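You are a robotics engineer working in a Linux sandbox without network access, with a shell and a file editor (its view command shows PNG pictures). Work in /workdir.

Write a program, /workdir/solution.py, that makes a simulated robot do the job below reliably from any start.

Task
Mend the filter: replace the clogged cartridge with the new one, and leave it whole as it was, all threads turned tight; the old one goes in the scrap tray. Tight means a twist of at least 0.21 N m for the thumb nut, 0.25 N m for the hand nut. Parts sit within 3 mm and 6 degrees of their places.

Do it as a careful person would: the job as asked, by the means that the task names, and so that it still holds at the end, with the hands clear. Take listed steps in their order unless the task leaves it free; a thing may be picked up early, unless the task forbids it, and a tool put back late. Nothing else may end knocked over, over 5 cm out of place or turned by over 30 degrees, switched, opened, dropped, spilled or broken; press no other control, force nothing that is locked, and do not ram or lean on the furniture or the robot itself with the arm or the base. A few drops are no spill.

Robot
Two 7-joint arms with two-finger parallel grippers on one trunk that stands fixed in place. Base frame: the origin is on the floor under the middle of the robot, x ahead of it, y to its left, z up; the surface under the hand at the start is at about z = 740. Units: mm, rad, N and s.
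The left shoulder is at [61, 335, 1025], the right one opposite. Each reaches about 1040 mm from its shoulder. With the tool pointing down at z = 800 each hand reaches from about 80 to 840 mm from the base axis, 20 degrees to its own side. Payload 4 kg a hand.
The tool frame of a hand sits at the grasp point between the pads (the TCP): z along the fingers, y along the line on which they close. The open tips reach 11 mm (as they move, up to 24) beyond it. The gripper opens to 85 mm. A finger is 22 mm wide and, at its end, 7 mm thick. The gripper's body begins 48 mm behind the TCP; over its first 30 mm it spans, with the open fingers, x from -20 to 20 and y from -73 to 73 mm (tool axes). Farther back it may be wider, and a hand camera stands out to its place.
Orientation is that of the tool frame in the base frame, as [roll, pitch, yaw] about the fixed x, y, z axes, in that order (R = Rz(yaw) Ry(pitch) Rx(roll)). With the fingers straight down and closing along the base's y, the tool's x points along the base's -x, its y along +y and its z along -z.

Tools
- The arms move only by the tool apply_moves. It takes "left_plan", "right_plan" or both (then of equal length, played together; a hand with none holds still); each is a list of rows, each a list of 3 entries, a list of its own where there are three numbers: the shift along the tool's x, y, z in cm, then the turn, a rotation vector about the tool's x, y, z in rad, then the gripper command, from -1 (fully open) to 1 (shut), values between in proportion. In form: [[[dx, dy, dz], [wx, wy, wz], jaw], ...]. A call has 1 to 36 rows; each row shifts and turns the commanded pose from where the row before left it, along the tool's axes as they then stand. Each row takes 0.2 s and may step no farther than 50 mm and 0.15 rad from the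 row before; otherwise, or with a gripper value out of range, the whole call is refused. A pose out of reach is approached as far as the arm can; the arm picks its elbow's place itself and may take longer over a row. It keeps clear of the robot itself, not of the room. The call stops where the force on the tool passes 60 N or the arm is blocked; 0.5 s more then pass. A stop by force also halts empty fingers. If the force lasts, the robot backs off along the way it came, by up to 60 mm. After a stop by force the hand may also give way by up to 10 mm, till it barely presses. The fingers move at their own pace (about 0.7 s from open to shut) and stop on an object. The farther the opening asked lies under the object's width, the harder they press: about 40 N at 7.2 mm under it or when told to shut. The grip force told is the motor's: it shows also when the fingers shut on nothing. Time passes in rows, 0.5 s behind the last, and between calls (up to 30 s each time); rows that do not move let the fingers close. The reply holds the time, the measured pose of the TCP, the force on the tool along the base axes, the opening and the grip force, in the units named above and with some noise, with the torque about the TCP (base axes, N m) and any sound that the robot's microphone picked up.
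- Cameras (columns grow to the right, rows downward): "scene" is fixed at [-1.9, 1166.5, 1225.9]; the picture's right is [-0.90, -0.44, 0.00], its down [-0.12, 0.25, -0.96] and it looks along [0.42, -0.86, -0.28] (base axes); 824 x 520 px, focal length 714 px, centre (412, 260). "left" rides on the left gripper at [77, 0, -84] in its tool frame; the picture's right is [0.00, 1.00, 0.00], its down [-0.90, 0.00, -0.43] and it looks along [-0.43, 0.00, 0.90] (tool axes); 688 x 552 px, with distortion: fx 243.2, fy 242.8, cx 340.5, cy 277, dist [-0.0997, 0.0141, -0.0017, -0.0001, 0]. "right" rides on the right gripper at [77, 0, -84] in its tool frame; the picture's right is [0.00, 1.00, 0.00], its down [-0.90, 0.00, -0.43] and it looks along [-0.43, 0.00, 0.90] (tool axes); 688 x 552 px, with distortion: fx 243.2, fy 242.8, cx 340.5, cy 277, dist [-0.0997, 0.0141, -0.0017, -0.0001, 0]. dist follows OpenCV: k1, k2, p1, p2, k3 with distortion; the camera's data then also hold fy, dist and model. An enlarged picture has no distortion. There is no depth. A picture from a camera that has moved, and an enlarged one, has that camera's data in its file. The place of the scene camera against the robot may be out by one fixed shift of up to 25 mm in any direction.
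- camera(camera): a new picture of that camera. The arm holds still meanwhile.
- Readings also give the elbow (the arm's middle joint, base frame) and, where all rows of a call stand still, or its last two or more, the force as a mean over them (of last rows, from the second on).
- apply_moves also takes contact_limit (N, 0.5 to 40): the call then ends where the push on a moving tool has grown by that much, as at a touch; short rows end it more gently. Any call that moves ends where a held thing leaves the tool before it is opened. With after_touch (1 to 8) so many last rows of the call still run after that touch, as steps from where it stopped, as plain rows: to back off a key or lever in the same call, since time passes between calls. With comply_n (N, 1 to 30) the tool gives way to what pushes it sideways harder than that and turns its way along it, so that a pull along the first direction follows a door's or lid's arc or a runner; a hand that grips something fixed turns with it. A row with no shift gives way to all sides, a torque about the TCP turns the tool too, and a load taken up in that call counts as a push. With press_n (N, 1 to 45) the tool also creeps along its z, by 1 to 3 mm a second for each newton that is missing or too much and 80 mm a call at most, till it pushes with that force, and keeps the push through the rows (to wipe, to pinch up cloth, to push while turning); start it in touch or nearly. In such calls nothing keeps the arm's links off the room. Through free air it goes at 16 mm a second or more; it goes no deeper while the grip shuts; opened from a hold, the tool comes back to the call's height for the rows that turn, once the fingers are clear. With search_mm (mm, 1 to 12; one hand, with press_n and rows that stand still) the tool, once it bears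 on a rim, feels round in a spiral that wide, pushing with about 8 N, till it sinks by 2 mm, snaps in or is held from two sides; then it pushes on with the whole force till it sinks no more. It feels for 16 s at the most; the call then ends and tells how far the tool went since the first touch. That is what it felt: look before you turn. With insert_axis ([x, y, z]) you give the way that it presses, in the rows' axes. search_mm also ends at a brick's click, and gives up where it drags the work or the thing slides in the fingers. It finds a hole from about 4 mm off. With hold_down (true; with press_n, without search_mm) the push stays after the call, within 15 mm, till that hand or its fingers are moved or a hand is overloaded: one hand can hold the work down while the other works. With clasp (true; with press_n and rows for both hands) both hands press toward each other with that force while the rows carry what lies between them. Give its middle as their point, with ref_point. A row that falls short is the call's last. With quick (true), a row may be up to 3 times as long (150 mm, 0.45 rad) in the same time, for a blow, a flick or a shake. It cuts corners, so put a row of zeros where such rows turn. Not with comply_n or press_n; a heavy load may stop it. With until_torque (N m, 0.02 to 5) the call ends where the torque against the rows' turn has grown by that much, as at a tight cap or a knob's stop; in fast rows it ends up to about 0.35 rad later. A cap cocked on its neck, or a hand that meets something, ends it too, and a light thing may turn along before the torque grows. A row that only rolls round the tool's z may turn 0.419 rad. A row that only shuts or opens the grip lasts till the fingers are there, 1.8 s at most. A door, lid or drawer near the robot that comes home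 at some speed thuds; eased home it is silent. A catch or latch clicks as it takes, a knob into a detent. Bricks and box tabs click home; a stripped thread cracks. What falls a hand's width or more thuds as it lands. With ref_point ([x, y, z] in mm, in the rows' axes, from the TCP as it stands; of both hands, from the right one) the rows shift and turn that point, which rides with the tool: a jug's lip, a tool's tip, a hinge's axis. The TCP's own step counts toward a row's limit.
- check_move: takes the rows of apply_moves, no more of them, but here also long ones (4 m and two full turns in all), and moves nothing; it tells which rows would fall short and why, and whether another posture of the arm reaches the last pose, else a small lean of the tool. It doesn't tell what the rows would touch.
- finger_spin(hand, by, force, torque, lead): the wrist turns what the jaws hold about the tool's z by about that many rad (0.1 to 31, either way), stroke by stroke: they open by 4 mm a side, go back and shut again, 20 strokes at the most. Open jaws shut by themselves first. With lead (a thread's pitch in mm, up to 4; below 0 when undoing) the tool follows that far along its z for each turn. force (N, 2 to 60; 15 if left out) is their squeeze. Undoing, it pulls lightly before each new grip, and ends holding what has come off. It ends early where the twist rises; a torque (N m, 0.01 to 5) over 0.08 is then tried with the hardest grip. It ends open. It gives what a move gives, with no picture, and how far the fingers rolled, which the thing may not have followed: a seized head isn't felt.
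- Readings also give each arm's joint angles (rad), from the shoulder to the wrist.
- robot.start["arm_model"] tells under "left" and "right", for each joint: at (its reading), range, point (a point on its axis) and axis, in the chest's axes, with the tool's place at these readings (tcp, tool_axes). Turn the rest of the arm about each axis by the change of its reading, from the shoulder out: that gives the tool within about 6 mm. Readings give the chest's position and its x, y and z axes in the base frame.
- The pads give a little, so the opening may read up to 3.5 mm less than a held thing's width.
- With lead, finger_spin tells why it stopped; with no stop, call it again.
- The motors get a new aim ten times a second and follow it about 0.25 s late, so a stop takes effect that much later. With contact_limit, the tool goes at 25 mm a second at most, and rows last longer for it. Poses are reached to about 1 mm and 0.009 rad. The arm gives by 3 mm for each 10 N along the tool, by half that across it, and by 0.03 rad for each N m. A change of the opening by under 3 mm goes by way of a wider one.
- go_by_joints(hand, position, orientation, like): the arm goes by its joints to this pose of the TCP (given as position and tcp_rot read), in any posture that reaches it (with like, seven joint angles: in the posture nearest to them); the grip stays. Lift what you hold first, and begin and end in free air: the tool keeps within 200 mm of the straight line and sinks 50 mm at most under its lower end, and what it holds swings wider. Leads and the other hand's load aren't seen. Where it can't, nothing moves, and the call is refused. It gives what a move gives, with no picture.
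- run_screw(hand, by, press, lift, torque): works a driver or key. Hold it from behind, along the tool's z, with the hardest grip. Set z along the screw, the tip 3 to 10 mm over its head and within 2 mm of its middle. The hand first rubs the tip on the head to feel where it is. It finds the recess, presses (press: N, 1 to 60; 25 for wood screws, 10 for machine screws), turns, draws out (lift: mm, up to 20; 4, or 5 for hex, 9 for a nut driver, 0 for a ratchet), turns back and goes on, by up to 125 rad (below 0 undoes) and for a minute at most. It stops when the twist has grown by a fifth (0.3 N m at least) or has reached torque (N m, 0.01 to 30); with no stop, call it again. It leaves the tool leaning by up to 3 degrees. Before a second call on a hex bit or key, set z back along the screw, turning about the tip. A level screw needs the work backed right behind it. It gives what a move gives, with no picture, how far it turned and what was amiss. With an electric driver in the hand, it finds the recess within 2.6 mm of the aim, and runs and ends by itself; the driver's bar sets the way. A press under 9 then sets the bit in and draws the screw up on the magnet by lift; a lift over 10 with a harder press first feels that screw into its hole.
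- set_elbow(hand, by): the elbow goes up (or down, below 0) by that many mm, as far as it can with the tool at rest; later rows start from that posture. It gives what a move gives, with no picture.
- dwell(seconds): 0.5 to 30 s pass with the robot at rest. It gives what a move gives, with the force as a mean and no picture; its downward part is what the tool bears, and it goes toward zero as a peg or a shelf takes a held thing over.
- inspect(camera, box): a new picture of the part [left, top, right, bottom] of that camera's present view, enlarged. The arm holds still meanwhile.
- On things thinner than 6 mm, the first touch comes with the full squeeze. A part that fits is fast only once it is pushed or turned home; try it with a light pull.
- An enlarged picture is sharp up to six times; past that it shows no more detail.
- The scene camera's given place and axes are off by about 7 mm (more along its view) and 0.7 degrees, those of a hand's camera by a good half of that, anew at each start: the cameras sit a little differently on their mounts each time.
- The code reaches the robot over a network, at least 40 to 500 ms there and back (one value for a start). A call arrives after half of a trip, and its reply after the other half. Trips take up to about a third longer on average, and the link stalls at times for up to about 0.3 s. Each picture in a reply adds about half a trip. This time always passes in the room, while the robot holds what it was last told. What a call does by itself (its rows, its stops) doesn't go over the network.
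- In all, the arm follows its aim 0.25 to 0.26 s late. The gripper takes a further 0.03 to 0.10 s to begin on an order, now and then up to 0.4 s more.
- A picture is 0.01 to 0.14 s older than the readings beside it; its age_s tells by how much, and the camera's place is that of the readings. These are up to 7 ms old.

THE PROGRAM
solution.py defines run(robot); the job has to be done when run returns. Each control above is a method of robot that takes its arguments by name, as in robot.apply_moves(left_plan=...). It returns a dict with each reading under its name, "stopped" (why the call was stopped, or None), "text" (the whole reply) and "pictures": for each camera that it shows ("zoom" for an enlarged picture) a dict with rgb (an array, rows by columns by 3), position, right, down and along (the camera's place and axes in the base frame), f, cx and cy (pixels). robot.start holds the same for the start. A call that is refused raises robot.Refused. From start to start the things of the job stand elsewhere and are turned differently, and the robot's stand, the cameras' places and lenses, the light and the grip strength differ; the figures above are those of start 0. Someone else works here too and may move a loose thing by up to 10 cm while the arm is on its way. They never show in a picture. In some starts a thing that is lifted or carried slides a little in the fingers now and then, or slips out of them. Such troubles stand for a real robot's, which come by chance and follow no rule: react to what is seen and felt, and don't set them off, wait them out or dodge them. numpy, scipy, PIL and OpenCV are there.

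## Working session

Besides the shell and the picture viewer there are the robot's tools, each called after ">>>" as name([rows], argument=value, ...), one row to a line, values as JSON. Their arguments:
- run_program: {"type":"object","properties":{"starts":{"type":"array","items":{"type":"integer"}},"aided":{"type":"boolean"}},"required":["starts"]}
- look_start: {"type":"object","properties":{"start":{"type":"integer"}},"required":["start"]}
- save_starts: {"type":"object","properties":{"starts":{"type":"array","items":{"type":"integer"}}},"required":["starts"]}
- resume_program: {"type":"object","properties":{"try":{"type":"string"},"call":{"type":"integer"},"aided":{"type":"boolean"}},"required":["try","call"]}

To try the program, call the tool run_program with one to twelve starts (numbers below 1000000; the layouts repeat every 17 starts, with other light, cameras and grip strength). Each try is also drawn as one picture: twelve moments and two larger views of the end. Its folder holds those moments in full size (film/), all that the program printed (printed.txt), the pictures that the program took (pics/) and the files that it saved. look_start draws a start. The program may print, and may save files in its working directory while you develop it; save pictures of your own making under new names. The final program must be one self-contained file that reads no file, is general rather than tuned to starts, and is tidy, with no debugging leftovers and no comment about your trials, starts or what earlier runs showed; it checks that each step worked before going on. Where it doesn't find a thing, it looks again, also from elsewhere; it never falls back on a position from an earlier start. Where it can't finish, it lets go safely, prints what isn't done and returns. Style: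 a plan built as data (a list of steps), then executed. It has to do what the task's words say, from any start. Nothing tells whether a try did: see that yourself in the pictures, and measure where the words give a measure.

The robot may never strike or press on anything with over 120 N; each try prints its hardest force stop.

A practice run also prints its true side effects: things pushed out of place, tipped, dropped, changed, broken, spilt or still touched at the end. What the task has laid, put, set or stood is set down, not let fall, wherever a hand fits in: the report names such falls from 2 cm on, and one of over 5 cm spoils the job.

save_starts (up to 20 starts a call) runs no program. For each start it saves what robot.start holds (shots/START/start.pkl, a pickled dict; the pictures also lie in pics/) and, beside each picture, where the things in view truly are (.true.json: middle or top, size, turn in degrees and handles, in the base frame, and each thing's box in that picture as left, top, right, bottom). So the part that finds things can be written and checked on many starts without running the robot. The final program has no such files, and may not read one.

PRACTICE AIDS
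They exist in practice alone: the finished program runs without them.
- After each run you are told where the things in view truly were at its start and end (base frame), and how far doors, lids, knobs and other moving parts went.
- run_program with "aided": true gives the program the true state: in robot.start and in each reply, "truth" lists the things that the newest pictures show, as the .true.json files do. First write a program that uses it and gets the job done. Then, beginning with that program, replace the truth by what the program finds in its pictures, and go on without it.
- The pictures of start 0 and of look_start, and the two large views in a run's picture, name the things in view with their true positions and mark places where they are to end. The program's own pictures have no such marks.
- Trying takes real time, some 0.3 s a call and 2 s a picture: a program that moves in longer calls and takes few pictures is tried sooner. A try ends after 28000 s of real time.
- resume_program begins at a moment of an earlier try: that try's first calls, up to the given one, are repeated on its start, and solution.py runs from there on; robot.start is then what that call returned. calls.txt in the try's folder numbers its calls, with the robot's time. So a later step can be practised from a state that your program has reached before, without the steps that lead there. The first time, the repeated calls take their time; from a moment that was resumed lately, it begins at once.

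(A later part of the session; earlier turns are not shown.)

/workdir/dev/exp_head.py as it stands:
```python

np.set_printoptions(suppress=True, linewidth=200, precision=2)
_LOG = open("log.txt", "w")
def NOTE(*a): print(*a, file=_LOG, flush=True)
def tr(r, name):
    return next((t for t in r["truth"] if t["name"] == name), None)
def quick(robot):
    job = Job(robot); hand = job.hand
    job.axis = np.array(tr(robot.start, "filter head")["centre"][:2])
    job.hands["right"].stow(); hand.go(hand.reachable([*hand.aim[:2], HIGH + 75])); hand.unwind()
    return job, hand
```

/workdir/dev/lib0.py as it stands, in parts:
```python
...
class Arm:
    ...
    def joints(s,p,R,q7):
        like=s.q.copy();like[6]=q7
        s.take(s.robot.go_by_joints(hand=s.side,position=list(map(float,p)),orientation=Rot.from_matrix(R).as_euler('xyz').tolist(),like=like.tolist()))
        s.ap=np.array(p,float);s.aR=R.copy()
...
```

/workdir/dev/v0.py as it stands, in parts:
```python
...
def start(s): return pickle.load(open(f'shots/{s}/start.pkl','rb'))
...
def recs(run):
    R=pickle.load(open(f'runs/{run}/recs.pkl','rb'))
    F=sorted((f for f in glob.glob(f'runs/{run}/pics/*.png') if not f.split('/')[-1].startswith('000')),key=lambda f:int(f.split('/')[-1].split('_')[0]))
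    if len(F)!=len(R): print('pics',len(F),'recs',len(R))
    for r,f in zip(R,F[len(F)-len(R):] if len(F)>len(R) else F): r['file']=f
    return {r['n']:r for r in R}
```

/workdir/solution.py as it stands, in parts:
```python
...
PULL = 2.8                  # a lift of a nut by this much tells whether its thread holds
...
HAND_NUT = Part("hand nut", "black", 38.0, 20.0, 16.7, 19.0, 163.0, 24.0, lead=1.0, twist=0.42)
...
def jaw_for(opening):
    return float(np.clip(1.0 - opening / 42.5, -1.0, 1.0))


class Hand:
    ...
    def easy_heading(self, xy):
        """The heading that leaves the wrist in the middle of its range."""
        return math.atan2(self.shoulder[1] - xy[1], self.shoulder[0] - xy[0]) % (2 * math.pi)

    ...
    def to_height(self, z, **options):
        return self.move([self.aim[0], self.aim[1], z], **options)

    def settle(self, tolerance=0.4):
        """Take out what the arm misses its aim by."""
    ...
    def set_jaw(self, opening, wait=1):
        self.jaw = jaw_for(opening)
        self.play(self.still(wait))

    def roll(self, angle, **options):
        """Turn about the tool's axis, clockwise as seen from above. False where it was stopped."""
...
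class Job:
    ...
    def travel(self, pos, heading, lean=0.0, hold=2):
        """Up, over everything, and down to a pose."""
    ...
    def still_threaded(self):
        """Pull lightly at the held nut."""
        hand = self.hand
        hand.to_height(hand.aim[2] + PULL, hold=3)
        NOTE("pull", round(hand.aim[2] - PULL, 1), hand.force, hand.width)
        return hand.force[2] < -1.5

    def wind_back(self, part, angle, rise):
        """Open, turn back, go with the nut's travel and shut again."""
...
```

```bash
cd /workdir && for s in 15 0 5; do echo == $s; grep -v "^right_\|^chest\|^left_joint\|^left_elbow" runs/014_start$s/log.txt | cut -c1-330; done
```

```text
== 15
start (-62.0, [411.0, 28.0, 913.0], -62.0) 37.5
undo -0.04
undo -0.09
undo -0.08
undo 0.0
undo -0.04
undo 0.0
(29.0, [411.0, 28.0, 913.0], -62.0)
0 [0.06, 0.03, 0.03, 0.0] 37.5 111 (-33.0, [411.0, 28.0, 913.0], -62.0)
1 [-0.02, -0.01, 0.01, 0.04] 37.5 107 (-37.0, [411.0, 28.0, 913.0], -62.0)
2 [0.04, 0.03, 0.02, 0.03] 37.5 102 (-42.0, [411.0, 28.0, 913.0], -62.0)
3 [0.02, 0.01, -0.01, 0.0] 37.5 97 (-47.0, [411.0, 28.0, 913.0], -62.0)
4 [0.05, 0.03, 0.08, 0.0] 37.5 93 (-51.0, [411.0, 28.0, 913.0], -62.0)
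5 [0.09, 0.03, 0.06, 0.04] 37.5 88 (-56.0, [411.0, 28.0, 913.0], -62.0)
6 [0.15, 0.15, 0.08, 0.05] 37.5 84 (-61.0, [411.0, 28.0, 913.0], -62.0)
7 [0.13, 0.08, 0.08, 0.14] 37.3 79 (-65.0, [411.0, 28.0, 913.0], -62.0)
8 [0.15, 0.14, 0.13, 0.1] 37.3 75 (-70.0, [411.0, 28.0, 913.0], -62.0)
9 [0.33, 0.19, 0.23, 0.16] 37.3 71 (-74.0, [411.0, 28.0, 913.0], -62.0)
10 [0.41, 0.29, 0.19, 0.23] 37.3 66 (-79.0, [411.0, 28.0, 913.0], -62.0)
11 [0.47, 0.11, 0.15, 0.11] 37.7 61 (-83.0, [411.0, 28.0, 913.0], -62.0)
12 [0.43, 0.23, 0.15, 0.33] 37.7 57 (-87.0, [411.0, 28.0, 913.0], -62.0)
13 [0.61, 0.38, 0.23, 0.27] 37.7 52 (-91.0, [411.0, 29.0, 913.0], -62.0)
clock: 86.8
left_position: [410.6, 27.8, 924.9]
left_tcp_rot: [3.133, -0.002, -2.225]
left_wrist_force: [-2.8, 0.1, -0.3]
left_mean force: [-4.73, 2.07, -0.13]
left_torque: [0.08, 0.09, 0.38]
left_gripper_width: 37.7
left_grip_force: 37.7
undone (-11.0, [411.0, 29.0, 913.0], -62.0)
clock: 107.1
left_position: [411.0, 28.5, 924.7]
left_tcp_rot: [3.14, 0.003, -2.178]
left_wrist_force: [-0.2, -0.3, -0.8]
left_mean force: [-0.03, 0.04, 0.02]
left_torque: [0.02, -0.07, 0.0]
left_gripper_width: 55.4
left_grip_force: 0.0
fingers rolled: 1.257
strokes: 3
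stopped: the twist at the wrist rose to the torque asked for (-95.0, [411.0, 29.0, 913.0], -62.0) ['stopped', 'text', 'clock', 'left_position', 'left_tcp_rot', 'left_wrist_force', 'left_mean force', 'left_torque', 'left_gripper_width', 'left_grip_force', 'left_joint angles', 'left_elbow', 'right_position', 'right_tcp_rot', 'righ
== 0
start (-106.0, [454.0, 168.0, 913.0], -106.0) 37.8
undo -0.06
undo -0.07
undo -0.02
undo 0.03
undo 0.05
undo -0.03
(-14.0, [454.0, 168.0, 913.0], -106.0)
0 [0.03, 0.04, 0.02, 0.01] 37.8 130 (-77.0, [454.0, 168.0, 913.0], -106.0)
1 [0.04, 0.04, 0.04, 0.03] 37.8 125 (-81.0, [454.0, 168.0, 913.0], -106.0)
2 [0.06, -0.02, 0.05, 0.05] 37.8 120 (-86.0, [454.0, 168.0, 913.0], -106.0)
3 [0.03, 0.06, 0.02, 0.08] 37.8 116 (-91.0, [454.0, 168.0, 913.0], -106.0)
4 [0.13, 0.08, 0.03, 0.06] 37.8 111 (-95.0, [454.0, 168.0, 913.0], -106.0)
5 [0.09, 0.05, 0.04, 0.05] 37.8 107 (-100.0, [454.0, 168.0, 913.0], -106.0)
6 [0.15, 0.09, 0.1, 0.1] 37.8 102 (-104.0, [454.0, 168.0, 913.0], -106.0)
7 [0.18, 0.14, 0.06, 0.09] 37.8 97 (-109.0, [454.0, 168.0, 913.0], -106.0)
8 [0.2, 0.12, 0.13, 0.09] 37.8 93 (-113.0, [454.0, 168.0, 913.0], -106.0)
9 [0.25, 0.14, 0.15, 0.17] 37.8 88 (-118.0, [454.0, 168.0, 913.0], -106.0)
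10 [0.27, 0.23, 0.24, 0.14] 37.8 84 (-122.0, [454.0, 168.0, 913.0], -106.0)
11 [0.41, 0.2, 0.23, 0.11] 37.8 79 (-127.0, [454.0, 168.0, 913.0], -106.0)
12 [0.54, 0.27, 0.22, 0.09] 37.8 75 (-131.0, [454.0, 168.0, 913.0], -106.0)
13 [0.51, 0.36, 0.36, 0.46] 37.8 70 (-135.0, [454.0, 168.0, 913.0], -106.0)
clock: 78.8
left_position: [454.3, 168.3, 926.0]
left_tcp_rot: [-3.138, 0.004, -1.908]
left_wrist_force: [4.6, 0.9, -0.1]
left_mean force: [4.14, 0.92, -0.05]
left_torque: [-0.14, -0.08, 0.36]
left_gripper_width: 37.8
left_grip_force: 39.4
undone (-54.0, [454.0, 168.0, 913.0], -106.0)
clock: 97.9
left_position: [454.0, 167.9, 925.8]
left_tcp_rot: [3.14, -0.002, -1.908]
left_wrist_force: [-0.8, -0.3, -0.1]
left_mean force: [0.0, 0.04, 0.08]
left_torque: [0.04, 0.02, -0.03]
left_gripper_width: 55.1
left_grip_force: 0.0
fingers rolled: 1.222
strokes: 3
stopped: the twist at the wrist rose to the torque asked for (-141.0, [454.0, 168.0, 913.0], -106.0) ['stopped', 'text', 'clock', 'left_position', 'left_tcp_rot', 'left_wrist_force', 'left_mean force', 'left_torque', 'left_gripper_width', 'left_grip_force', 'left_joint angles', 'left_elbow', 'right_position', 'right_tcp_rot', 'r
== 5
start (-113.0, [587.0, 100.0, 913.0], -113.0) 37.2
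undo -0.07
undo -0.08
undo -0.04
undo -0.02
undo 0.0
undo -0.03
(-21.0, [587.0, 100.0, 913.0], -113.0)
0 [-0.01, -0.06, -0.05, -0.06] 37.2 129 (-83.0, [587.0, 100.0, 913.0], -113.0)
1 [0.03, -0.03, -0.06, -0.05] 37.2 124 (-87.0, [587.0, 100.0, 913.0], -113.0)
2 [0.01, 0.03, 0.03, 0.05] 37.2 119 (-92.0, [587.0, 100.0, 913.0], -113.0)
3 [0.06, 0.05, 0.01, 0.04] 37.2 115 (-97.0, [587.0, 100.0, 913.0], -113.0)
4 [0.05, 0.02, -0.01, 0.03] 37.2 111 (-101.0, [587.0, 100.0, 913.0], -113.0)
5 [0.03, 0.03, 0.07, 0.03] 37.2 106 (-105.0, [587.0, 100.0, 913.0], -113.0)
6 [0.11, 0.07, 0.07, 0.04] 37.2 101 (-110.0, [587.0, 100.0, 913.0], -113.0)
7 [0.15, 0.13, 0.04, 0.08] 37.2 97 (-114.0, [587.0, 100.0, 913.0], -113.0)
8 [0.22, 0.16, 0.13, 0.06] 37.2 92 (-119.0, [587.0, 100.0, 913.0], -113.0)
9 [0.24, 0.23, 0.15, 0.18] 37.2 88 (-123.0, [587.0, 100.0, 913.0], -113.0)
10 [0.33, 0.15, 0.07, 0.11] 37.2 83 (-128.0, [587.0, 100.0, 913.0], -113.0)
11 [0.45, 0.19, 0.18, 0.09] 37.2 78 (-132.0, [587.0, 100.0, 913.0], -113.0)
12 [0.48, 0.23, 0.24, 0.22] 37.2 74 (-136.0, [587.0, 100.0, 913.0], -113.0)
13 [0.42, 0.24, 0.13, 0.12] 37.2 69 (-140.0, [586.0, 100.0, 913.0], -114.0)
clock: 93.9
left_position: [586.2, 99.7, 925.1]
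left_tcp_rot: [3.138, -0.009, -1.93]
left_wrist_force: [-2.8, -1.2, 3.4]
left_mean force: [-1.57, -3.11, 0.94]
left_torque: [-0.05, 0.08, 0.24]
left_gripper_width: 37.2
left_grip_force: 42.1
undone (-55.0, [586.0, 100.0, 913.0], -114.0)
clock: 114.1
left_position: [585.9, 99.7, 926.1]
left_tcp_rot: [3.14, 0.002, -1.908]
left_wrist_force: [1.1, -0.3, 0.4]
left_mean force: [-0.08, -0.19, 0.03]
left_torque: [0.02, 0.02, -0.02]
left_gripper_width: 55.2
left_grip_force: 0.1
fingers rolled: 1.239
strokes: 3
stopped: the twist at the wrist rose to the torque asked for (-141.0, [586.0, 100.0, 913.0], -114.0) ['stopped', 'text', 'clock', 'left_position', 'left_tcp_rot', 'left_wrist_force', 'left_mean force', 'left_torque', 'left_gripper_width', 'left_grip_force', 'left_joint angles', 'left_elbow', 'right_position', 'right_tcp_rot', 'r
```

```bash
cd /workdir && cat dev/v0.py | head -60; cat mont.py; python3 - <<'EOF'
import pickle
for run in ['013_start15','013_start7','013_start2','010_start4']:
    R=pickle.load(open(f'runs/{run}/recs.pkl','rb'))
    print(run,[(r['n'],r.get('part','')[:5]) for r in R if r['n']>60])
EOF
```

```text
import pickle,cv2,json,glob,numpy as np
from PIL import Image
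np.set_printoptions(suppress=True,linewidth=200,precision=2)
def proj(pic,P):
    d=np.asarray(P,float)-pic['position'];z=d@pic['along']
    x,y=d@pic['right']/z,d@pic['down']/z
    r2=x*x+y*y
    if 'dist' in pic:
        k1,k2,p1,p2,k3=pic['dist'];k=1+k1*r2+k2*r2*r2+k3*r2**3
        x,y=x*k+2*p1*x*y+p2*(r2+2*x*x),y*k+p1*(r2+2*y*y)+2*p2*x*y
    return np.where(z>0,pic['cx']+pic['f']*x,-1),pic['cy']+pic.get('fy',pic['f'])*y
def truths(s):
    T={}
    for c in ['scene','left','right']:
        for t in json.load(open(f'shots/{s}/pics/000_{c}.true.json'))['things']: T[t['name']]=t
    return T
def start(s): return pickle.load(open(f'shots/{s}/start.pkl','rb'))
def loadpic(png):
    d=json.load(open(png[:-4]+'.json'));d['rgb']=np.array(Image.open(png).convert('RGB'));return d
def recs(run):
    R=pickle.load(open(f'runs/{run}/recs.pkl','rb'))
    F=sorted((f for f in glob.glob(f'runs/{run}/pics/*.png') if not f.split('/')[-1].startswith('000')),key=lambda f:int(f.split('/')[-1].split('_')[0]))
    if len(F)!=len(R): print('pics',len(F),'recs',len(R))
    for r,f in zip(R,F[len(F)-len(R):] if len(F)>len(R) else F): r['file']=f
    return {r['n']:r for r in R}
import sys
from PIL import Image
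def mont(files,out,cols=2,scale=1.0):
    ims=[Image.open(f).convert('RGB') for f in files]
    w=max(i.size[0] for i in ims);h=max(i.size[1] for i in ims)
    w=int(w*scale);h=int(h*scale)
    rows=(len(ims)+cols-1)//cols
    M=Image.new('RGB',(w*cols,h*rows))
    for k,im in enumerate(ims):
        M.paste(im.resize((int(im.size[0]*scale),int(im.size[1]*scale)),Image.LANCZOS),((k%cols)*w,(k//cols)*h))
    M.save(out)
if __name__=='__main__':
    mont(sys.argv[4:],sys.argv[1],int(sys.argv[2]),float(sys.argv[3]))
013_start15 [(95, ''), (101, ''), (104, ''), (107, 'hand '), (139, ''), (145, ''), (146, 'hand '), (149, ''), (152, 'seali'), (167, 'seali'), (173, ''), (176, 'filte'), (190, 'filte'), (196, ''), (197, 'clamp'), (200, ''), (203, 'thumb'), (260, 'thumb'), (266, ''), (269, 'clamp'), (281, 'clamp'), (287, ''), (290, ''), (293, 'clogg'), (313, ''), (314, 'new c'), (317, ''), (320, 'new c'), (340, 'new c'), (344, 'new c'), (348, ''), (349, 'clamp'), (352, 'clamp'), (371, 'clamp'), (375, 'clamp'), (379, ''), (380, 'thumb'), (383, 'thumb'), (398, 'thumb'), (504, ''), (505, 'filte'), (508, 'filte'), (523, 'filte'), (527, 'filte'), (531, ''), (532, 'seali'), (535, 'seali'), (553, 'seali'), (557, 'seali'), (561, ''), (562, 'hand '), (565, ''), (568, 'hand '), (584, 'hand '), (804, '')]
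013_start7 [(92, ''), (98, ''), (101, ''), (104, 'hand '), (160, ''), (166, ''), (167, 'hand '), (170, ''), (173, 'seali'), (185, ''), (191, ''), (192, 'seali'), (195, ''), (198, 'filte'), (209, 'filte'), (215, ''), (216, 'clamp'), (219, ''), (222, 'thumb'), (279, ''), (285, ''), (288, ''), (291, 'thumb'), (336, ''), (342, ''), (345, ''), (348, 'thumb'), (399, ''), (405, '')]
013_start2 [(98, 'hand '), (104, ''), (107, 'seali'), (124, 'seali'), (130, ''), (133, 'filte'), (148, 'filte'), (154, ''), (155, 'clamp'), (158, ''), (161, 'thumb'), (218, ''), (224, ''), (227, ''), (230, 'thumb'), (277, 'thumb'), (283, ''), (286, 'clamp'), (303, 'clamp'), (309, ''), (312, ''), (315, 'clogg'), (335, ''), (336, 'new c'), (339, 'new c'), (352, ''), (358, ''), (361, ''), (362, 'new c'), (363, 'new c'), (364, 'new c'), (368, ''), (369, 'new c'), (370, 'new c'), (371, 'new c'), (374, ''), (375, 'new c'), (376, 'new c'), (377, 'new c'), (380, ''), (381, 'new c'), (382, 'new c'), (383, 'new c'), (386, ''), (387, 'new c'), (388, 'new c'), (389, 'new c'), (392, ''), (393, 'new c'), (394, 'new c'), (395, 'new c'), (398, ''), (399, 'new c'), (400, 'new c'), (401, 'new c'), (402, ''), (407, ''), (410, ''), (411, 'new c'), (412, 'new c'), (413, 'new c'), (417, ''), (418, 'new c'), (419, 'new c'), (420, 'new c'), (423, ''), (424, 'new c'), (425, 'new c'), (426, 'new c'), (429, ''), (430, 'new c'), (431, 'new c'), (432, 'new c'), (435, ''), (436, 'new c'), (437, 'new c'), (438, 'new c'), (441, ''), (442, 'new c'), (443, 'new c'), (444, 'new c'), (447, ''), (448, 'new c'), (449, 'new c'), (450, 'new c'), (451, ''), (456, '')]
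010_start4 [(100, ''), (103, 'hand '), (110, 'seali'), (121, ''), (124, 'seali'), (131, 'filte'), (139, ''), (141, 'filte'), (151, ''), (154, 'filte'), (161, ''), (162, 'clamp'), (165, 'thumb'), (227, ''), (230, 'thumb'), (237, 'clamp'), (250, ''), (253, 'clamp'), (260, ''), (263, 'clogg'), (277, ''), (280, 'clogg'), (287, ''), (288, 'new c'), (291, 'new c'), (307, ''), (310, 'new c'), (317, ''), (318, 'new c'), (321, 'new c'), (334, 'new c'), (345, 'new c'), (349, ''), (350, 'clamp'), (353, 'clamp'), (365, 'clamp'), (372, 'clamp'), (376, ''), (377, 'thumb'), (380, 'thumb'), (389, ''), (391, ''), (395, ''), (399, ''), (400, 'thumb'), (403, ''), (406, 'thumb'), (419, 'thumb'), (443, '')]
```

```bash
cd /workdir && python3 - <<'EOF'
import sys;sys.path.insert(0,'dev')
from v0 import *
from PIL import Image
def m(items,out,cols,size=300):
    M=Image.new('RGB',(size*cols,size*((len(items)+cols-1)//cols)))
    for k,(run,n) in enumerate(items):
        im=Image.open(recs(run)[n]['file']).convert('RGB'); im.thumbnail((size,size)); M.paste(im,((k%cols)*size,(k//cols)*size))
    M.save(out)
m([('013_start15',n) for n in (349,352,371,380,398,532,553,562,584,320,340,523)]+[('010_start4',n) for n in (400,406,419)]+[('013_start2',362)],'/tmp/m.png',4,330)
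EOF
```

```text
(no output)
```

View /tmp/m.png

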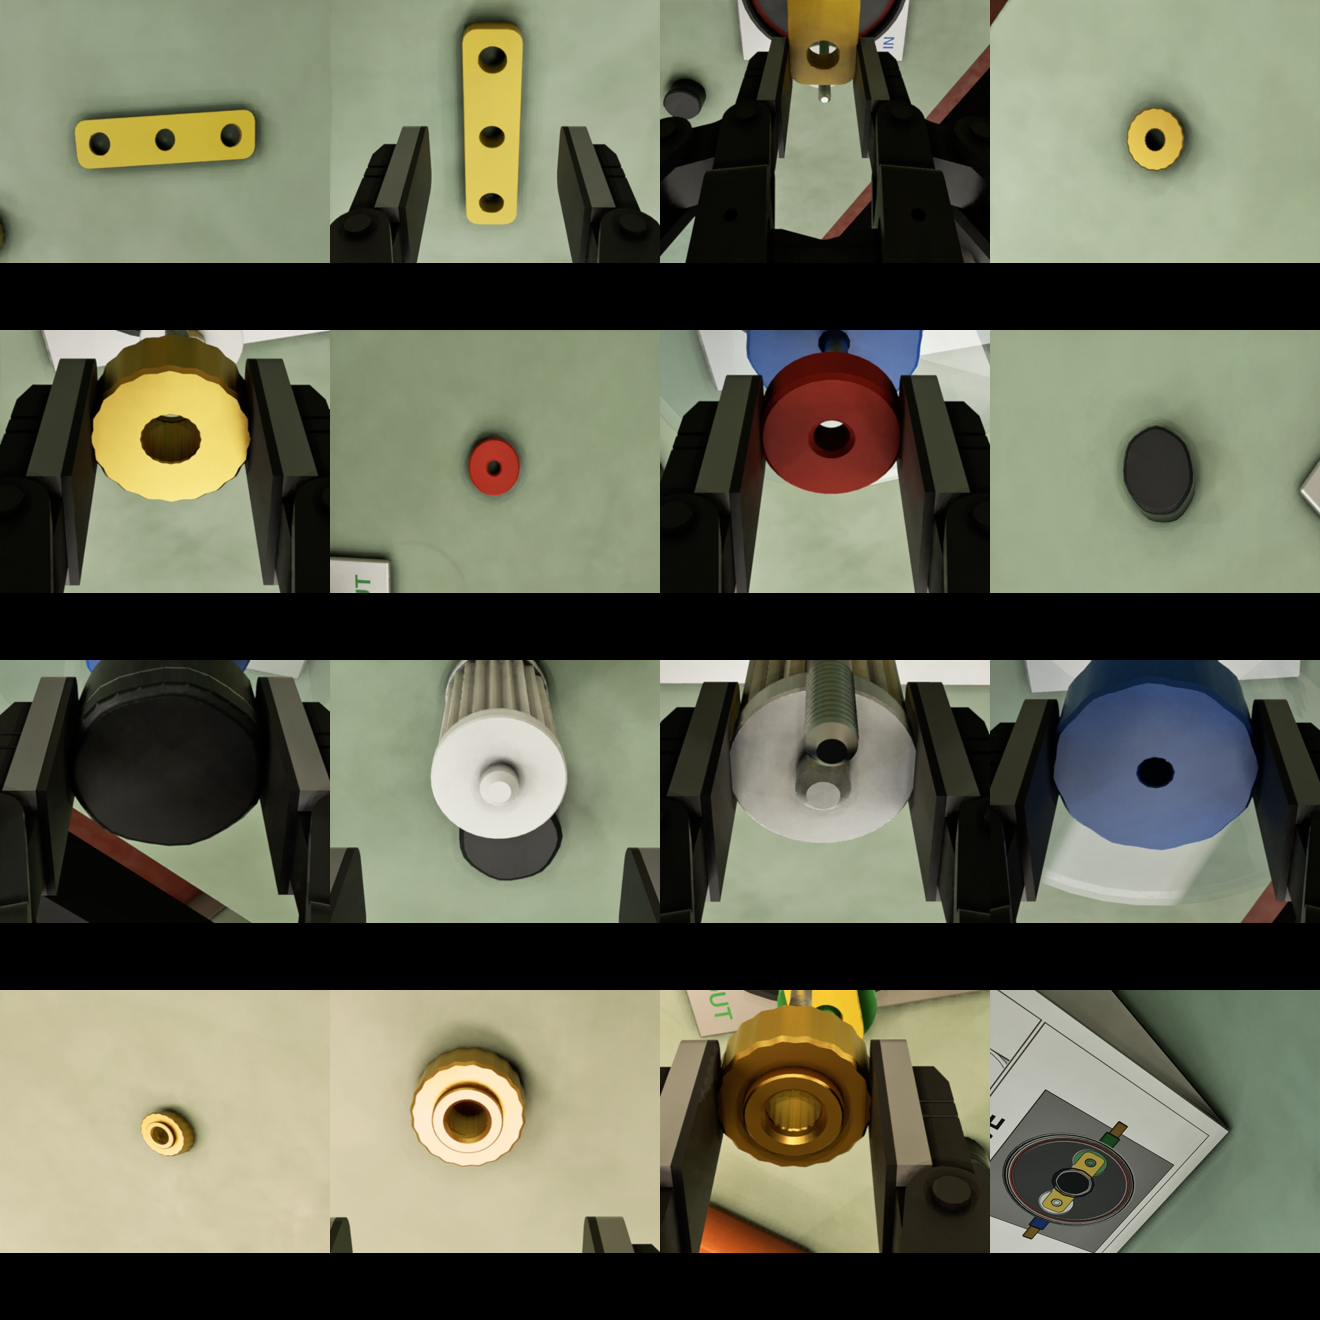

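```bash
cd /workdir && python3 - <<'EOF'
import pickle,numpy as np,math
np.set_printoptions(suppress=True,precision=1)
R=pickle.load(open('runs/013_start0/recs.pkl','rb'))
for r in R[-10:]: print(r['n'],r['pos'],round(math.degrees(math.atan2(-r['rot'][0,1],r['rot'][1,1]))))
EOF
grep -n "reach" -B8 runs/013_start11/log.txt | grep -v "  T " | cut -c1-160 | head -30; ls runs/013_start0/film
```

```text
210 [ 349.6  599.9 1044.9] -137
213 [447.  137.9 928.5] 74
225 [423.  624.3 765.9] 122
231 [ 384.   199.3 1044.9] 157
233 [ 433.7   38.6 1044.7] 144
238 [ 373.4   85.8 1045.3] 141
240 [ 410.1   31.9 1047.6] 139
245 [ 350.2   82.8 1042.7] 139
247 [ 394.6   29.8 1045. ] 138
252 [ 339.    81.1 1044.3] 138
36-[198/111] STEP unscrew hand nut
37-[207/117]    see hand nut [396.2  92.6] moved [-0.7  2.4] err [ 4.2 -0.4] swell 0.61 share 0.98
38-[298/163]    stopped: stopped in row 7 (left hand): the held thing left the tool; the commanded p
39-[300/164] pull 927.8 [-6.79  1.52 -4.42] 33.4
40-[306/167]    heard: thud
41:[307/168] TROUBLE the hand did not get to [397.  90. 929.]: out of reach
--
53-    ~~~~~~~~~~~~~~~~~~~~^^^^^^^^^^^^^^^^^^^^^^^^^^^
54-  File "solution.py", line 869, in unscrew
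55-    self.wind_back(part, 2 * SWING, part.lead * SWING / math.pi)
56-    ~~~~~~~~~~~~~~^^^^^^^^^^^^^^^^^^^^^^^^^^^^^^^^^^^^^^^^^^^^^^
57-  File "solution.py", line 798, in wind_back
58-    hand.go([*self.axis, hand.aim[2] + rise], hold=1)
59-    ~~~~~~~^^^^^^^^^^^^^^^^^^^^^^^^^^^^^^^^^^^^^^^^^^
60-  File "solution.py", line 197, in go
61:    raise Trouble(f"the hand did not get to {np.round(pos)}: {self.stopped or 'out of reach'}")
62:<run_path>.Trouble: the hand did not get to [397.  90. 929.]: out of reach
--
66-Traceback (most recent call last):
67-  File "solution.py", line 1080, in run
68-    try: _run(_Spy(robot))
69-         ~~~~^^^^^^^^^^^^^
70-  File "solution.py", line 1024, in run
71-    job.look_down_on(job.hand.aim[:2].copy())
72-    ~~~~~~~~~~~~~~~~^^^^^^^^^^^^^^^^^^^^^^^^^
73-  File "solution.py", line 556, in look_down_on
74:    self.travel(self.hand.reachable(pos), heading)
75-    ~~~~~~~~~~~^^^^^^^^^^^^^^^^^^^^^^^^^^^^^^^^^^^
76-  File "solution.py", line 603, in travel
77:    hand.go(hand.reachable([*hand.aim[:2], level], hand.heading, hand.lean))
00_0s.png
01_30s.png
02_56s.png
03_72s.png
04_94s.png
05_120s.png
06_154s.png
07_194s.png
08_243s.png
09_285s.png
10_362s.png
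11_429s.png
```

View /workdir/runs/013_start0/film.png

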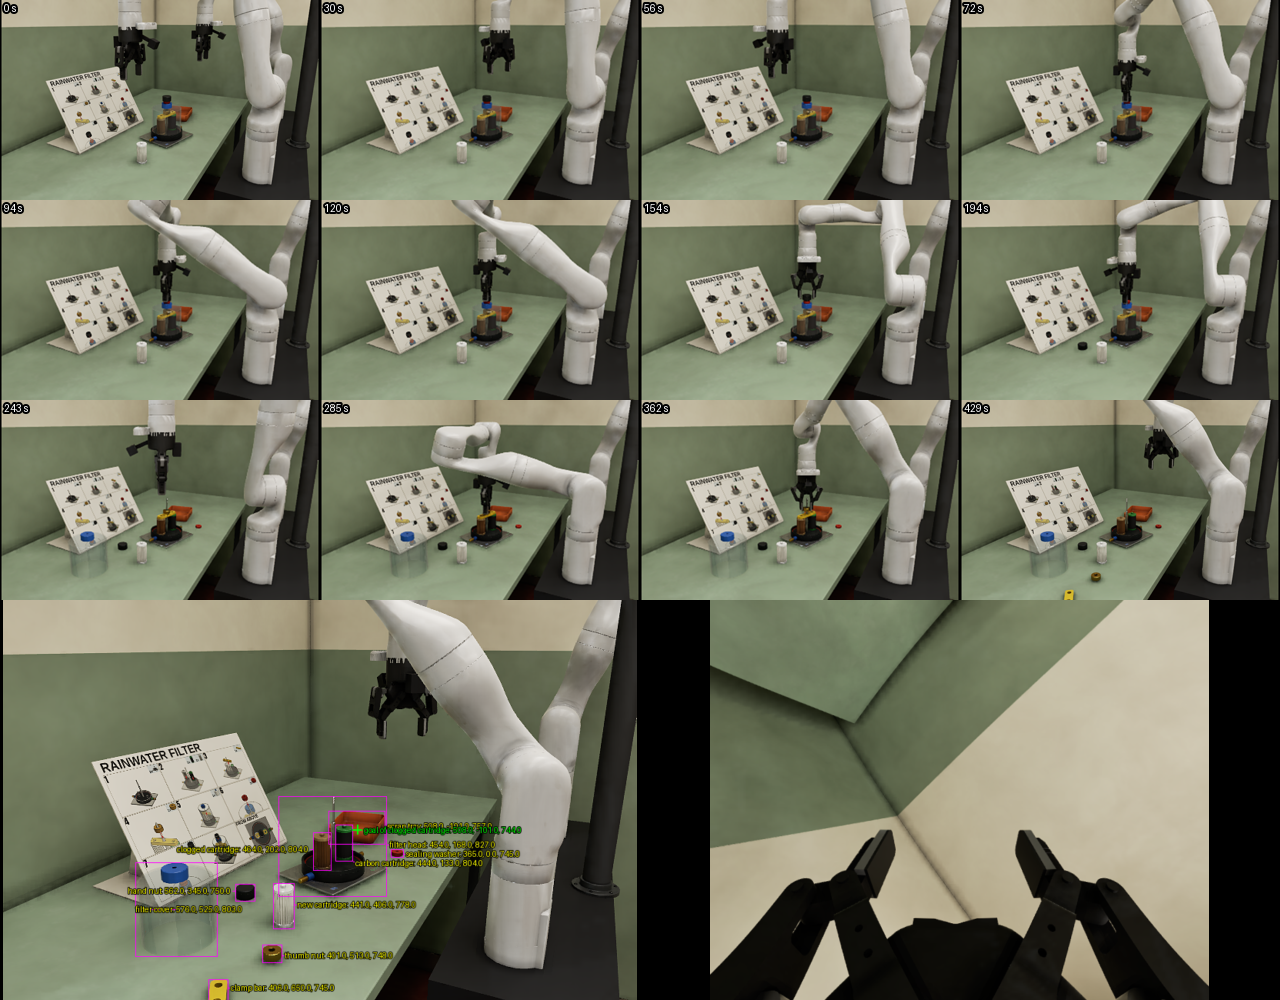

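```bash
cd /workdir && python3 -c "
import pickle,numpy as np
np.set_printoptions(suppress=True,precision=2)
d=pickle.load(open('shots/0/start.pkl','rb'));print(np.array(d['arm_model']['left']['range']).T)"; grep -A14 "STEP put_on sealing" runs/013_start14/log.txt | cut -c1-150
cat src/*.py dev/exp_head.py > solution.py; cat >> solution.py <<'EOF'
def run(robot):
    job, hand = quick(robot)
    last = {}
    rd = hand.read
    def read(r): last.update(r); rd(r)
    hand.read = read
    def st(tag):
        w = hand.pos - hand.length * hand.rot[:, 2] - hand.shoulder; e = np.array(last["left_elbow"]) - hand.shoulder
        side = np.cross([0, 0, 1], w); side /= np.linalg.norm(side); up = np.cross(w, side); up /= np.linalg.norm(up)
        NOTE(tag, last["clock"], "swivel", round(math.degrees(math.atan2(e @ side, e @ up))), "elbow z", last["left_elbow"][2], "q7", hand.joints[6], "rel", round(hand.heading - hand.easy_heading(hand.aim), 2), "miss", hand.pos - hand.aim, hand.force, hand.width, hand.stopped)
    easy = hand.easy_heading(job.axis)
    hand.jaw = jaw_for(52)
    job.travel([*job.axis, 1000], easy); st("easy")
    job.travel([*job.axis, 960], easy - 2.5); st("-2.5")
    hand.read(robot.set_elbow(hand="left", by=300)); st("set_elbow"); NOTE(last["text"][-200:])
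    hand.roll(-5.0); st("+2.5")
    hand.roll(5.0); st("-2.5")
    hand.roll(-2.5); st("0")
    hand.read(robot.set_elbow(hand="left", by=300)); st("set_elbow")
    hand.read(robot.set_elbow(hand="left", by=300)); st("set_elbow")
    hand.roll(2.5); st("-2.5")
    hand.settle(); hand.to_height(927, step=5); hand.settle(); hand.set_jaw(33, 2); part = hand.load = HAND_NUT
    for stroke in range(10):
        if stroke: job.wind_back(part, 5.0, 0.796); st("  back")
        hand.roll(-5.0); st(f"stroke {stroke}")
        if stroke > 4:
            if not job.still_threaded():
                hand.to_height(hand.aim[2] + 3, hold=3); st("lifted 3")
                hand.to_height(hand.aim[2] + 3, hold=3); st("lifted 6")
                hand.to_height(hand.aim[2] + 10, hold=3); st("lifted 16")
                r = robot.camera(camera="left"); NOTE(tr(r, "hand nut"), tr(r, "filter head"))
                break
            hand.to_height(hand.aim[2] - PULL)
EOF
```

```text
[[-3.05 -2.2  -3.05  0.03 -3.05 -2.04 -3.05]
 [ 3.05  2.2   3.05  2.53  3.05  2.04  3.05]]
[992/585] STEP put_on sealing washer
[1000/590]    see sealing washer [555.4 590.7] moved [ 0.4 -0.3] err [-0.6  0.7] swell -0.38 share 0.74
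[1005/593]    see sealing washer [554.8 590.2] moved [-0.6 -0.5] err [-1.2  0.2] swell -0.18 share 1.00
[1033/612]    T held sealing washer [ -0.3  -0.1 -20.8] tilt 0 foot -0.3
[1033/612]    see sealing washer [325.   63.5] moved [-0.7 -0.4] err [-1.  -0.5] swell -0.21 share 0.93
[1033/612] hold sealing washer [0.66 0.46] (-0.21, np.float64(0.93)) 27.8
[1036/613] lower sealing washer 18.4 [0.6 0.5 0.9] stopped in row 5 (left hand): the force on the tool changed by as much as w
[1036/613] TROUBLE the sealing washer did not go on
[1036/614]    T held sealing washer [ -0.    0.6 -20.9] tilt 0 foot -0.4
[1036/614] END
```

>>> run_program(starts=[1,5], aided=true)

```text
start 1: the program ran to its end; ended at 154 s after 69 calls; force stops 0; side effects: rf knob is still touched; picture: runs/015_start1/film.png
truly, at the start (base frame, mm): filter head middle [411.0, 195.0, 827.0], turned -40.0 degrees; new cartridge middle [466.0, 420.0, 778.0], turned 25.0 degrees; carbon cartridge middle [439.0, 172.0, 804.0], turned -40.0 degrees; clamp bar middle [411.0, 195.0, 841.0], turned -40.0 degrees; filter cover middle [411.0, 195.0, 829.0], turned -40.0 degrees; sealing washer middle [411.0, 195.0, 898.0], turned -40.0 degrees; thumb nut middle [411.0, 195.0, 854.0], turned -40.0 degrees; hand nut middle [411.0, 195.0, 913.0], turned -40.0 degrees; clogged cartridge middle [384.0, 218.0, 804.0], turned -40.0 degrees; scrap top [431.0, -91.0, 744.0], turned -88.0 degrees; scrap tray middle [431.0, -91.0, 757.0], turned -88.0 degrees; filter leaflet middle [714.0, 438.0, 873.0], turned -91.0 degrees
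truly, at the end (base frame, mm): filter head middle [411.0, 195.0, 827.0], turned -40.0 degrees; new cartridge middle [466.0, 420.0, 778.0], turned 25.0 degrees; carbon cartridge middle [439.0, 172.0, 804.0], turned -40.0 degrees; clamp bar middle [411.0, 195.0, 841.0], turned -40.0 degrees; filter cover middle [411.0, 195.0, 829.0], turned -40.0 degrees; sealing washer middle [411.0, 195.0, 898.0], turned -40.0 degrees; thumb nut middle [411.0, 195.0, 854.0], turned -40.0 degrees; hand nut middle [412.0, 195.0, 937.0], turned 89.0 degrees; clogged cartridge middle [384.0, 218.0, 804.0], turned -40.0 degrees; scrap top [431.0, -91.0, 744.0], turned -88.0 degrees; scrap tray middle [431.0, -91.0, 757.0], turned -88.0 degrees; filter leaflet middle [714.0, 438.0, 873.0], turned -91.0 degrees

start 5: the program ran to its end; ended at 174 s after 77 calls; force stops 0; side effects: rf knob is still touched; picture: runs/015_start5/film.png
truly, at the start (base frame, mm): filter head middle [587.0, 100.0, 827.0], turned -113.0 degrees; new cartridge middle [538.0, 294.0, 778.0], turned 116.0 degrees; carbon cartridge middle [572.0, 67.0, 804.0], turned -113.0 degrees; clamp bar middle [587.0, 100.0, 841.0], turned -113.0 degrees; filter cover middle [587.0, 100.0, 829.0], turned -113.0 degrees; sealing washer middle [587.0, 100.0, 898.0], turned -113.0 degrees; thumb nut middle [587.0, 100.0, 854.0], turned -113.0 degrees; hand nut middle [587.0, 100.0, 913.0], turned -113.0 degrees; clogged cartridge middle [601.0, 133.0, 804.0], turned -113.0 degrees; scrap top [538.0, -248.0, 744.0], turned -55.0 degrees; scrap tray middle [538.0, -248.0, 757.0], turned -55.0 degrees
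truly, at the end (base frame, mm): filter head middle [587.0, 100.0, 827.0], turned -113.0 degrees; new cartridge middle [538.0, 294.0, 778.0], turned 116.0 degrees; carbon cartridge middle [572.0, 67.0, 804.0], turned -113.0 degrees; clamp bar middle [587.0, 100.0, 841.0], turned -113.0 degrees; filter cover middle [587.0, 100.0, 829.0], turned -113.0 degrees; sealing washer middle [587.0, 100.0, 898.0], turned -113.0 degrees; thumb nut middle [587.0, 100.0, 854.0], turned -113.0 degrees; hand nut middle [588.0, 100.0, 938.0], turned 18.0 degrees; clogged cartridge middle [601.0, 133.0, 804.0], turned -113.0 degrees; scrap top [538.0, -248.0, 744.0], turned -55.0 degrees; scrap tray middle [538.0, -248.0, 757.0], turned -55.0 degrees; filter leaflet middle [875.0, 428.0, 873.0], turned -83.0 degrees
```

```bash
cd /workdir && cat runs/015_start1/log.txt runs/015_start5/log.txt | grep -v "^right\|^chest" | cut -c1-190
```

```text
easy 14.8 swivel 6 elbow z 1433.8 q7 -0.084 rel 0.0 miss [-1.  -1.6  0.2] [-0.05  0.09 -0.24] 52.3 None
-2.5 22.1 swivel 14 elbow z 1425.7 q7 2.267 rel -2.5 miss [ 0.3 -0.5 -1.3] [ 0.27 -0.24 -0.65] 52.3 None
set_elbow 23.8 swivel 8 elbow z 1430.5 q7 2.388 rel -2.5 miss [ 0.3 -0.6 -1.1] [0.6 0.  1.1] 52.3 None
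_joint angles: [0.04, -0.297, 0.019, 1.295, 0.023, 1.107, 2.361]
+2.5 28.7 swivel -63 elbow z 1300.7 q7 -1.548 rel 2.5 miss [ 0.5 -0.4 -0.3] [-1.3 -0.4 -0.8] 52.3 None
-2.5 33.2 swivel 72 elbow z 1267.3 q7 1.485 rel -2.5 miss [ 1.1  0.2 -0.1] [-0.9  0.5  0.2] 52.3 None
0 35.7 swivel 2 elbow z 1433.0 q7 0.005 rel 0.0 miss [0.1 0.  0.8] [ 0.2 -0.2  0.8] 52.3 None
set_elbow 36.8 swivel 2 elbow z 1431.0 q7 0.007 rel 0.0 miss [0.2 0.3 0.7] [-0.4 -0.1 -0.7] 52.3 None
set_elbow 37.9 swivel 2 elbow z 1431.0 q7 0.007 rel 0.0 miss [0.2 0.2 0.7] [ 0.  -0.7  0.4] 52.3 None
-2.5 40.5 swivel 72 elbow z 1264.8 q7 1.48 rel -2.5 miss [0.1 0.8 0.3] [-0.1 -0.3  1. ] 52.3 None
stroke 0 53.0 swivel -70 elbow z 1259.7 q7 -1.443 rel 2.5 miss [0.1 0.  0.2] [-2.   0.1  0.6] 37.1 None
  back 61.5 swivel 72 elbow z 1254.2 q7 1.443 rel -2.5 miss [ 0.5 -0.1  0.5] [ 0.87 -1.58  1.59] 38.4 None
stroke 1 65.7 swivel -69 elbow z 1265.0 q7 -1.438 rel 2.5 miss [ 0.1 -0.6  0.9] [-0.3 -1.1 -0.1] 38.4 None
  back 74.0 swivel 72 elbow z 1254.7 q7 1.447 rel -2.5 miss [ 0.2  -0.3   0.21] [ 0.5  -1.25  1.15] 37.6 None
stroke 2 78.1 swivel -69 elbow z 1265.2 q7 -1.443 rel 2.5 miss [ 0.   -0.2   0.71] [-2.5  1.9  0.3] 37.6 None
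  back 87.1 swivel 72 elbow z 1251.8 q7 1.447 rel -2.5 miss [ 0.4  -0.2   0.01] [ 0.09 -0.78  0.13] 38.0 None
stroke 3 91.2 swivel -69 elbow z 1265.3 q7 -1.443 rel 2.5 miss [ 0.1  -0.4   0.71] [ 0.4 -1.5  2.7] 38.0 None
  back 99.6 swivel 73 elbow z 1249.9 q7 1.449 rel -2.5 miss [ 0.6  -0.3   0.22] [-0.18 -0.18  0.3 ] 37.6 None
stroke 4 103.7 swivel -69 elbow z 1266.1 q7 -1.452 rel 2.5 miss [ 0.2  -0.3   0.92] [-0.5 -1.1  1. ] 37.6 None
  back 111.5 swivel 72 elbow z 1253.9 q7 1.445 rel -2.5 miss [-0.5  -0.4  -0.28] [ 0.87 -1.17  0.02] 37.8 None
stroke 5 115.6 swivel -69 elbow z 1266.7 q7 -1.457 rel 2.5 miss [-0.3   0.5   0.32] [-2.   2.1  1.5] 37.8 None
pull 931.0 [-0.24  0.56 -6.21] 37.8
  back 127.8 swivel 73 elbow z 1251.5 q7 1.449 rel -2.5 miss [ 0.   -0.6   0.02] [ 0.3  -0.26  0.05] 37.7 None
stroke 6 132.0 swivel -69 elbow z 1267.7 q7 -1.464 rel 2.5 miss [-0.2  -0.1   0.82] [-1.7  4.8  0.8] 37.7 None
pull 931.8 [-1.99  2.8  -6.75] 37.7
  back 143.5 swivel 72 elbow z 1255.6 q7 1.447 rel -2.5 miss [-0.2  -0.4   0.13] [0.19 0.07 0.11] 37.1 None
stroke 7 147.6 swivel -69 elbow z 1269.9 q7 -1.466 rel 2.5 miss [ 0.   -0.5   1.83] [-1.7  3.7  0.3] 37.1 None
pull 932.6 [-0.12  0.33 -0.09] 37.1
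lifted 3 150.8 swivel -69 elbow z 1273.5 q7 -1.466 rel 2.5 miss [ 0.1  -0.4  -0.47] [-0.1   0.09 -0.28] 37.1 None
lifted 6 152.4 swivel -68 elbow z 1274.4 q7 -1.47 rel 2.5 miss [ 1.1   0.   -0.47] [-0.02 -0.21 -0.16] 37.1 None
lifted 16 153.9 swivel -68 elbow z 1277.3 q7 -1.482 rel 2.5 miss [ 1.2   0.   -0.47] [ 0.27  0.28 -0.06] 37.1 None
{'name': 'hand nut', 'centre': [412.0, 195.0, 937.0], 'size': [38.0, 38.0, 20.0], 'yaw': 89.0, 'tilt': 0, 'foot_top_z': [927.0, 947.0]} {'name': 'filter head', 'centre': [411.0, 195.0, 827.0
easy 17.5 swivel 1 elbow z 1354.4 q7 0.012 rel 0.0 miss [-0.4  0.6 -0.2] [-0.06 -0.31 -0.21] 52.3 None
-2.5 24.8 swivel 24 elbow z 1330.1 q7 2.285 rel -2.5 miss [ 1.7  1.4 -0.2] [ 0.26 -0.14 -0.56] 52.3 None
set_elbow 26.0 swivel 17 elbow z 1336.6 q7 2.344 rel -2.5 miss [1.7 1.2 0. ] [ 0.2 -0.2 -0.1] 52.3 None
_joint angles: [0.024, -0.302, 0.012, 1.302, 0.014, 1.1, 2.475]
+2.5 31.4 swivel -49 elbow z 1287.5 q7 -2.016 rel 2.5 miss [ 0.5 -1.1  0.2] [ 0.1 -0.3  0.5] 52.3 None
-2.5 36.3 swivel 53 elbow z 1276.5 q7 2.021 rel -2.5 miss [-0.3  0.6  0.7] [0.2 0.2 0.1] 52.3 None
0 38.8 swivel -29 elbow z 1324.8 q7 0.323 rel -0.0 miss [ 0.4 -0.4  1.1] [0.4 0.6 1.1] 52.3 None
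set_elbow 40.4 swivel -14 elbow z 1344.1 q7 0.19 rel -0.0 miss [0.4 0.  0.8] [ 0.2 -0.4 -0.8] 52.3 None
set_elbow 41.9 swivel -4 elbow z 1347.1 q7 0.073 rel -0.0 miss [0.4 0.  0.6] [-0.5  0.3  0.9] 52.3 None
-2.5 44.7 swivel 56 elbow z 1269.1 q7 1.99 rel -2.5 miss [ 0.5 -0.1 -0.2] [-0.1 -0.7 -0.2] 52.3 None
stroke 0 61.0 swivel -57 elbow z 1257.6 q7 -1.916 rel 2.5 miss [-0.3 -0.3  0.9] [ 1.2 -2.3  0.3] 37.7 None
  back 69.2 swivel 53 elbow z 1267.3 q7 1.983 rel -2.5 miss [-0.4  0.  -0.2] [ 0.46 -0.57 -0.18] 38.2 None
stroke 1 74.0 swivel -57 elbow z 1257.8 q7 -1.922 rel 2.5 miss [-0.5 -0.1  0.5] [-1.1 -0.1  3.1] 38.2 None
  back 83.3 swivel 54 elbow z 1263.8 q7 1.981 rel -2.5 miss [0.3  0.2  0.81] [ 0.07 -0.37 -0.06] 37.6 None
stroke 2 88.1 swivel -57 elbow z 1257.2 q7 -1.929 rel 2.5 miss [-0.1  -0.5   1.31] [-4.3  0.6  0.2] 37.6 None
  back 98.2 swivel 55 elbow z 1264.3 q7 1.979 rel -2.5 miss [ 0.1  -0.2   1.01] [-0.05  0.46  1.44] 38.0 None
stroke 3 103.2 swivel -56 elbow z 1260.4 q7 -1.93 rel 2.5 miss [ 0.   -0.6   1.61] [-1.2 -0.2  2.7] 38.0 None
  back 114.9 swivel 54 elbow z 1266.5 q7 1.974 rel -2.5 miss [-0.4   0.    0.42] [ 0.2  -0.17  0.27] 37.1 None
stroke 4 119.7 swivel -58 elbow z 1257.4 q7 -1.913 rel 2.5 miss [-0.4  -0.1   1.22] [-0.5  1.9  1.9] 37.1 None
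  back 130.1 swivel 55 elbow z 1263.7 q7 1.962 rel -2.5 miss [-0.6   0.    0.42] [-0.2   0.22  0.25] 37.5 None
stroke 5 134.9 swivel -51 elbow z 1275.7 q7 -1.965 rel 2.5 miss [-0.3  -0.1   0.92] [-1.7  1.7  3.7] 37.5 None
pull 931.0 [-0.21  0.4  -1.8 ] 37.5
  back 145.5 swivel 53 elbow z 1267.5 q7 1.995 rel -2.5 miss [ 0.2   0.4  -0.08] [-0.44  0.68  0.13] 37.4 None
stroke 6 150.3 swivel -51 elbow z 1273.7 q7 -1.967 rel 2.5 miss [-0.2  -0.3   0.62] [-2.7  0.5  1. ] 37.4 None
pull 931.8 [-2.9   0.37 -2.86] 37.4
  back 162.3 swivel 59 elbow z 1251.5 q7 1.943 rel -2.5 miss [0.3  0.1  0.13] [-0.71  0.64  0.15] 37.9 None
stroke 7 167.1 swivel -57 elbow z 1259.3 q7 -1.932 rel 2.5 miss [ 0.4  -0.6   0.53] [-7.1  1.3  1.4] 37.9 None
pull 932.6 [-5.78  1.33 -1.09] 37.9
lifted 3 170.1 swivel -56 elbow z 1263.7 q7 -1.937 rel 2.5 miss [ 2.7  -0.1  -0.37] [ 0.   -0.04 -0.2 ] 37.9 None
lifted 6 171.7 swivel -57 elbow z 1261.2 q7 -1.941 rel 2.5 miss [ 1.5  -0.4  -0.67] [-0.15 -0.02 -0.28] 37.9 None
lifted 16 173.2 swivel -55 elbow z 1268.7 q7 -1.951 rel 2.5 miss [ 1.6  -0.4   0.13] [-0.22  0.01  0.26] 37.9 None
{'name': 'hand nut', 'centre': [588.0, 100.0, 938.0], 'size': [38.0, 38.0, 20.0], 'yaw': 18.0, 'tilt': 0, 'foot_top_z': [927.0, 948.0]} {'name': 'filter head', 'centre': [587.0, 100.0, 827.0
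```

```bash
cd /workdir && grep "T filter head\|calibrated\|seated\|lower \(clamp\|new\|thumb\|filter\)\|T thumb\|T filter cover" runs/013_start14/log.txt | cut -c1-150; grep washer runs/013_start14/fine.txt | tail -9 | cut -c1-130; python3 - <<'EOF'
import pickle
R=pickle.load(open('/workdir/runs/013_start14/recs.pkl','rb'))
for r in R[-3:]:
    print(r['n'],r['pos'],[(t['name'],t.get('centre')) for t in r['truth'] if t['name'] in ('filter head','filter cover','sealing washer','thumb nut')])
EOF
```

```text
[0/0]    T filter head [327.0, 65.0, 827.0] yaw -72.0 tilt 0
[0/0]    T filter cover [327.0, 65.0, 829.0] yaw -72.0 tilt 0
[0/0]    T thumb nut [327.0, 65.0, 854.0] yaw -72.0 tilt 0
[57/30] calibrated [ 0.42 -3.24  3.26  0.01  0.   -0.  ] [325.91  64.48] 0.18 6
[293/146] lower filter cover 0.1 [ 0.6 -0.3 -1.5] stopped in row 5 (left hand): the force on the tool changed by as much as w
[447/216] lower thumb nut -1.2 [-1.  -0.2 -1.1] stopped in row 5 (left hand): the force on the tool changed by as much as w
[457/223]    T thumb nut [406.0, 613.0, 748.0] yaw 53.0 tilt 0
[483/236] lower clamp bar -0.3 [0.1 0.1 0.8] stopped in row 5 (left hand): the force on the tool changed by as much as w
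[569/289] lower new cartridge -0.1 [ 0.4 -0.8  0.6] stopped in row 9 (left hand): the force on the tool changed by as much as w
[572/292] seated new cartridge (array([-1.08,  0.54]), -0.30381593577572275, np.float64(0.8111111111111111))
[617/318] lower clamp bar -0.2 [ 0.   1.  -0.6] stopped in row 19 (left hand): the force on the tool changed by as much as 
[620/321] seated clamp bar (array([-0.75, -0.88]), -0.052020944248277926, np.float64(0.9342105263157895))
[662/344] lower thumb nut -0.3 [2.5 0.7 1.2] stopped in row 15 (left hand): the force on the tool changed by as much as 
[956/561]    T thumb nut [326.0, 65.0, 854.0] yaw 14.0 tilt 0
[988/582] lower filter cover 0.9 [-0.7  0.3 -2.3] stopped in row 12 (left hand): the force on the tool changed by as much as 
[992/585]    T filter cover [327.0, 65.0, 829.0] yaw -72.0 tilt 0
[992/585] seated filter cover (array([0.35, 0.53]), -0.00657202166908415, np.float64(1.0))
[1021.5/604] sealing washer [555.8, 590.8, 947.8] foot 182 27.8 35.7 [0.2, 0.2, 0.7] 
[1025.4/605] sealing washer [326.4, 65.3, 947.5] foot 182 27.8 36.0 [0.4, -0.4, -0.1] 
[1026.9/606] sealing washer [326.4, 65.1, 947.5] foot 182 27.8 36.3 [0.1, -0.7, 0.9] 
[1028.1/607] sealing washer [326.4, 65.0, 948.9] foot 183 27.8 36.0 [0.2, 1.1, 0.0] 
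[1029.4/608] sealing washer [326.8, 64.0, 948.9] foot 183 27.8 36.0 [-0.4, 1.1, -0.5] 
[1030.6/609] sealing washer [325.4, 64.8, 949.0] foot 184 27.8 35.6 [0.1, 0.6, -0.3] 
[1031.8/610] sealing washer [325.4, 64.9, 948.8] foot 183 27.8 35.5 [-0.6, -0.4, 0.7] 
[1033.0/611] sealing washer [325.7, 63.9, 948.8] foot 183 27.8 35.3 [0.5, 0.2, 0.6] 
[1035.6/613] sealing washer [326.0, 64.6, 936.9] foot 171 27.8 35.9 [0.6, 0.5, 0.9] stopped in row 5 (left hand): the force on the
593 [556.3 591.9 830.6] [('filter head', [326.0, 65.0, 827.0]), ('filter cover', [327.0, 65.0, 829.0]), ('sealing washer', [556.0, 590.0, 745.0]), ('thumb nut', [326.0, 65.0, 854.0])]
612 [325.7  63.9 948.8] [('filter head', [326.0, 65.0, 827.0]), ('filter cover', [327.0, 65.0, 829.0]), ('sealing washer', [326.0, 64.0, 928.0]), ('thumb nut', [326.0, 65.0, 854.0])]
614 [326.   64.6 936.9] [('filter head', [326.0, 65.0, 827.0]), ('filter cover', [327.0, 65.0, 829.0]), ('sealing washer', [326.0, 64.0, 916.0]), ('thumb nut', [326.0, 65.0, 854.0])]
```

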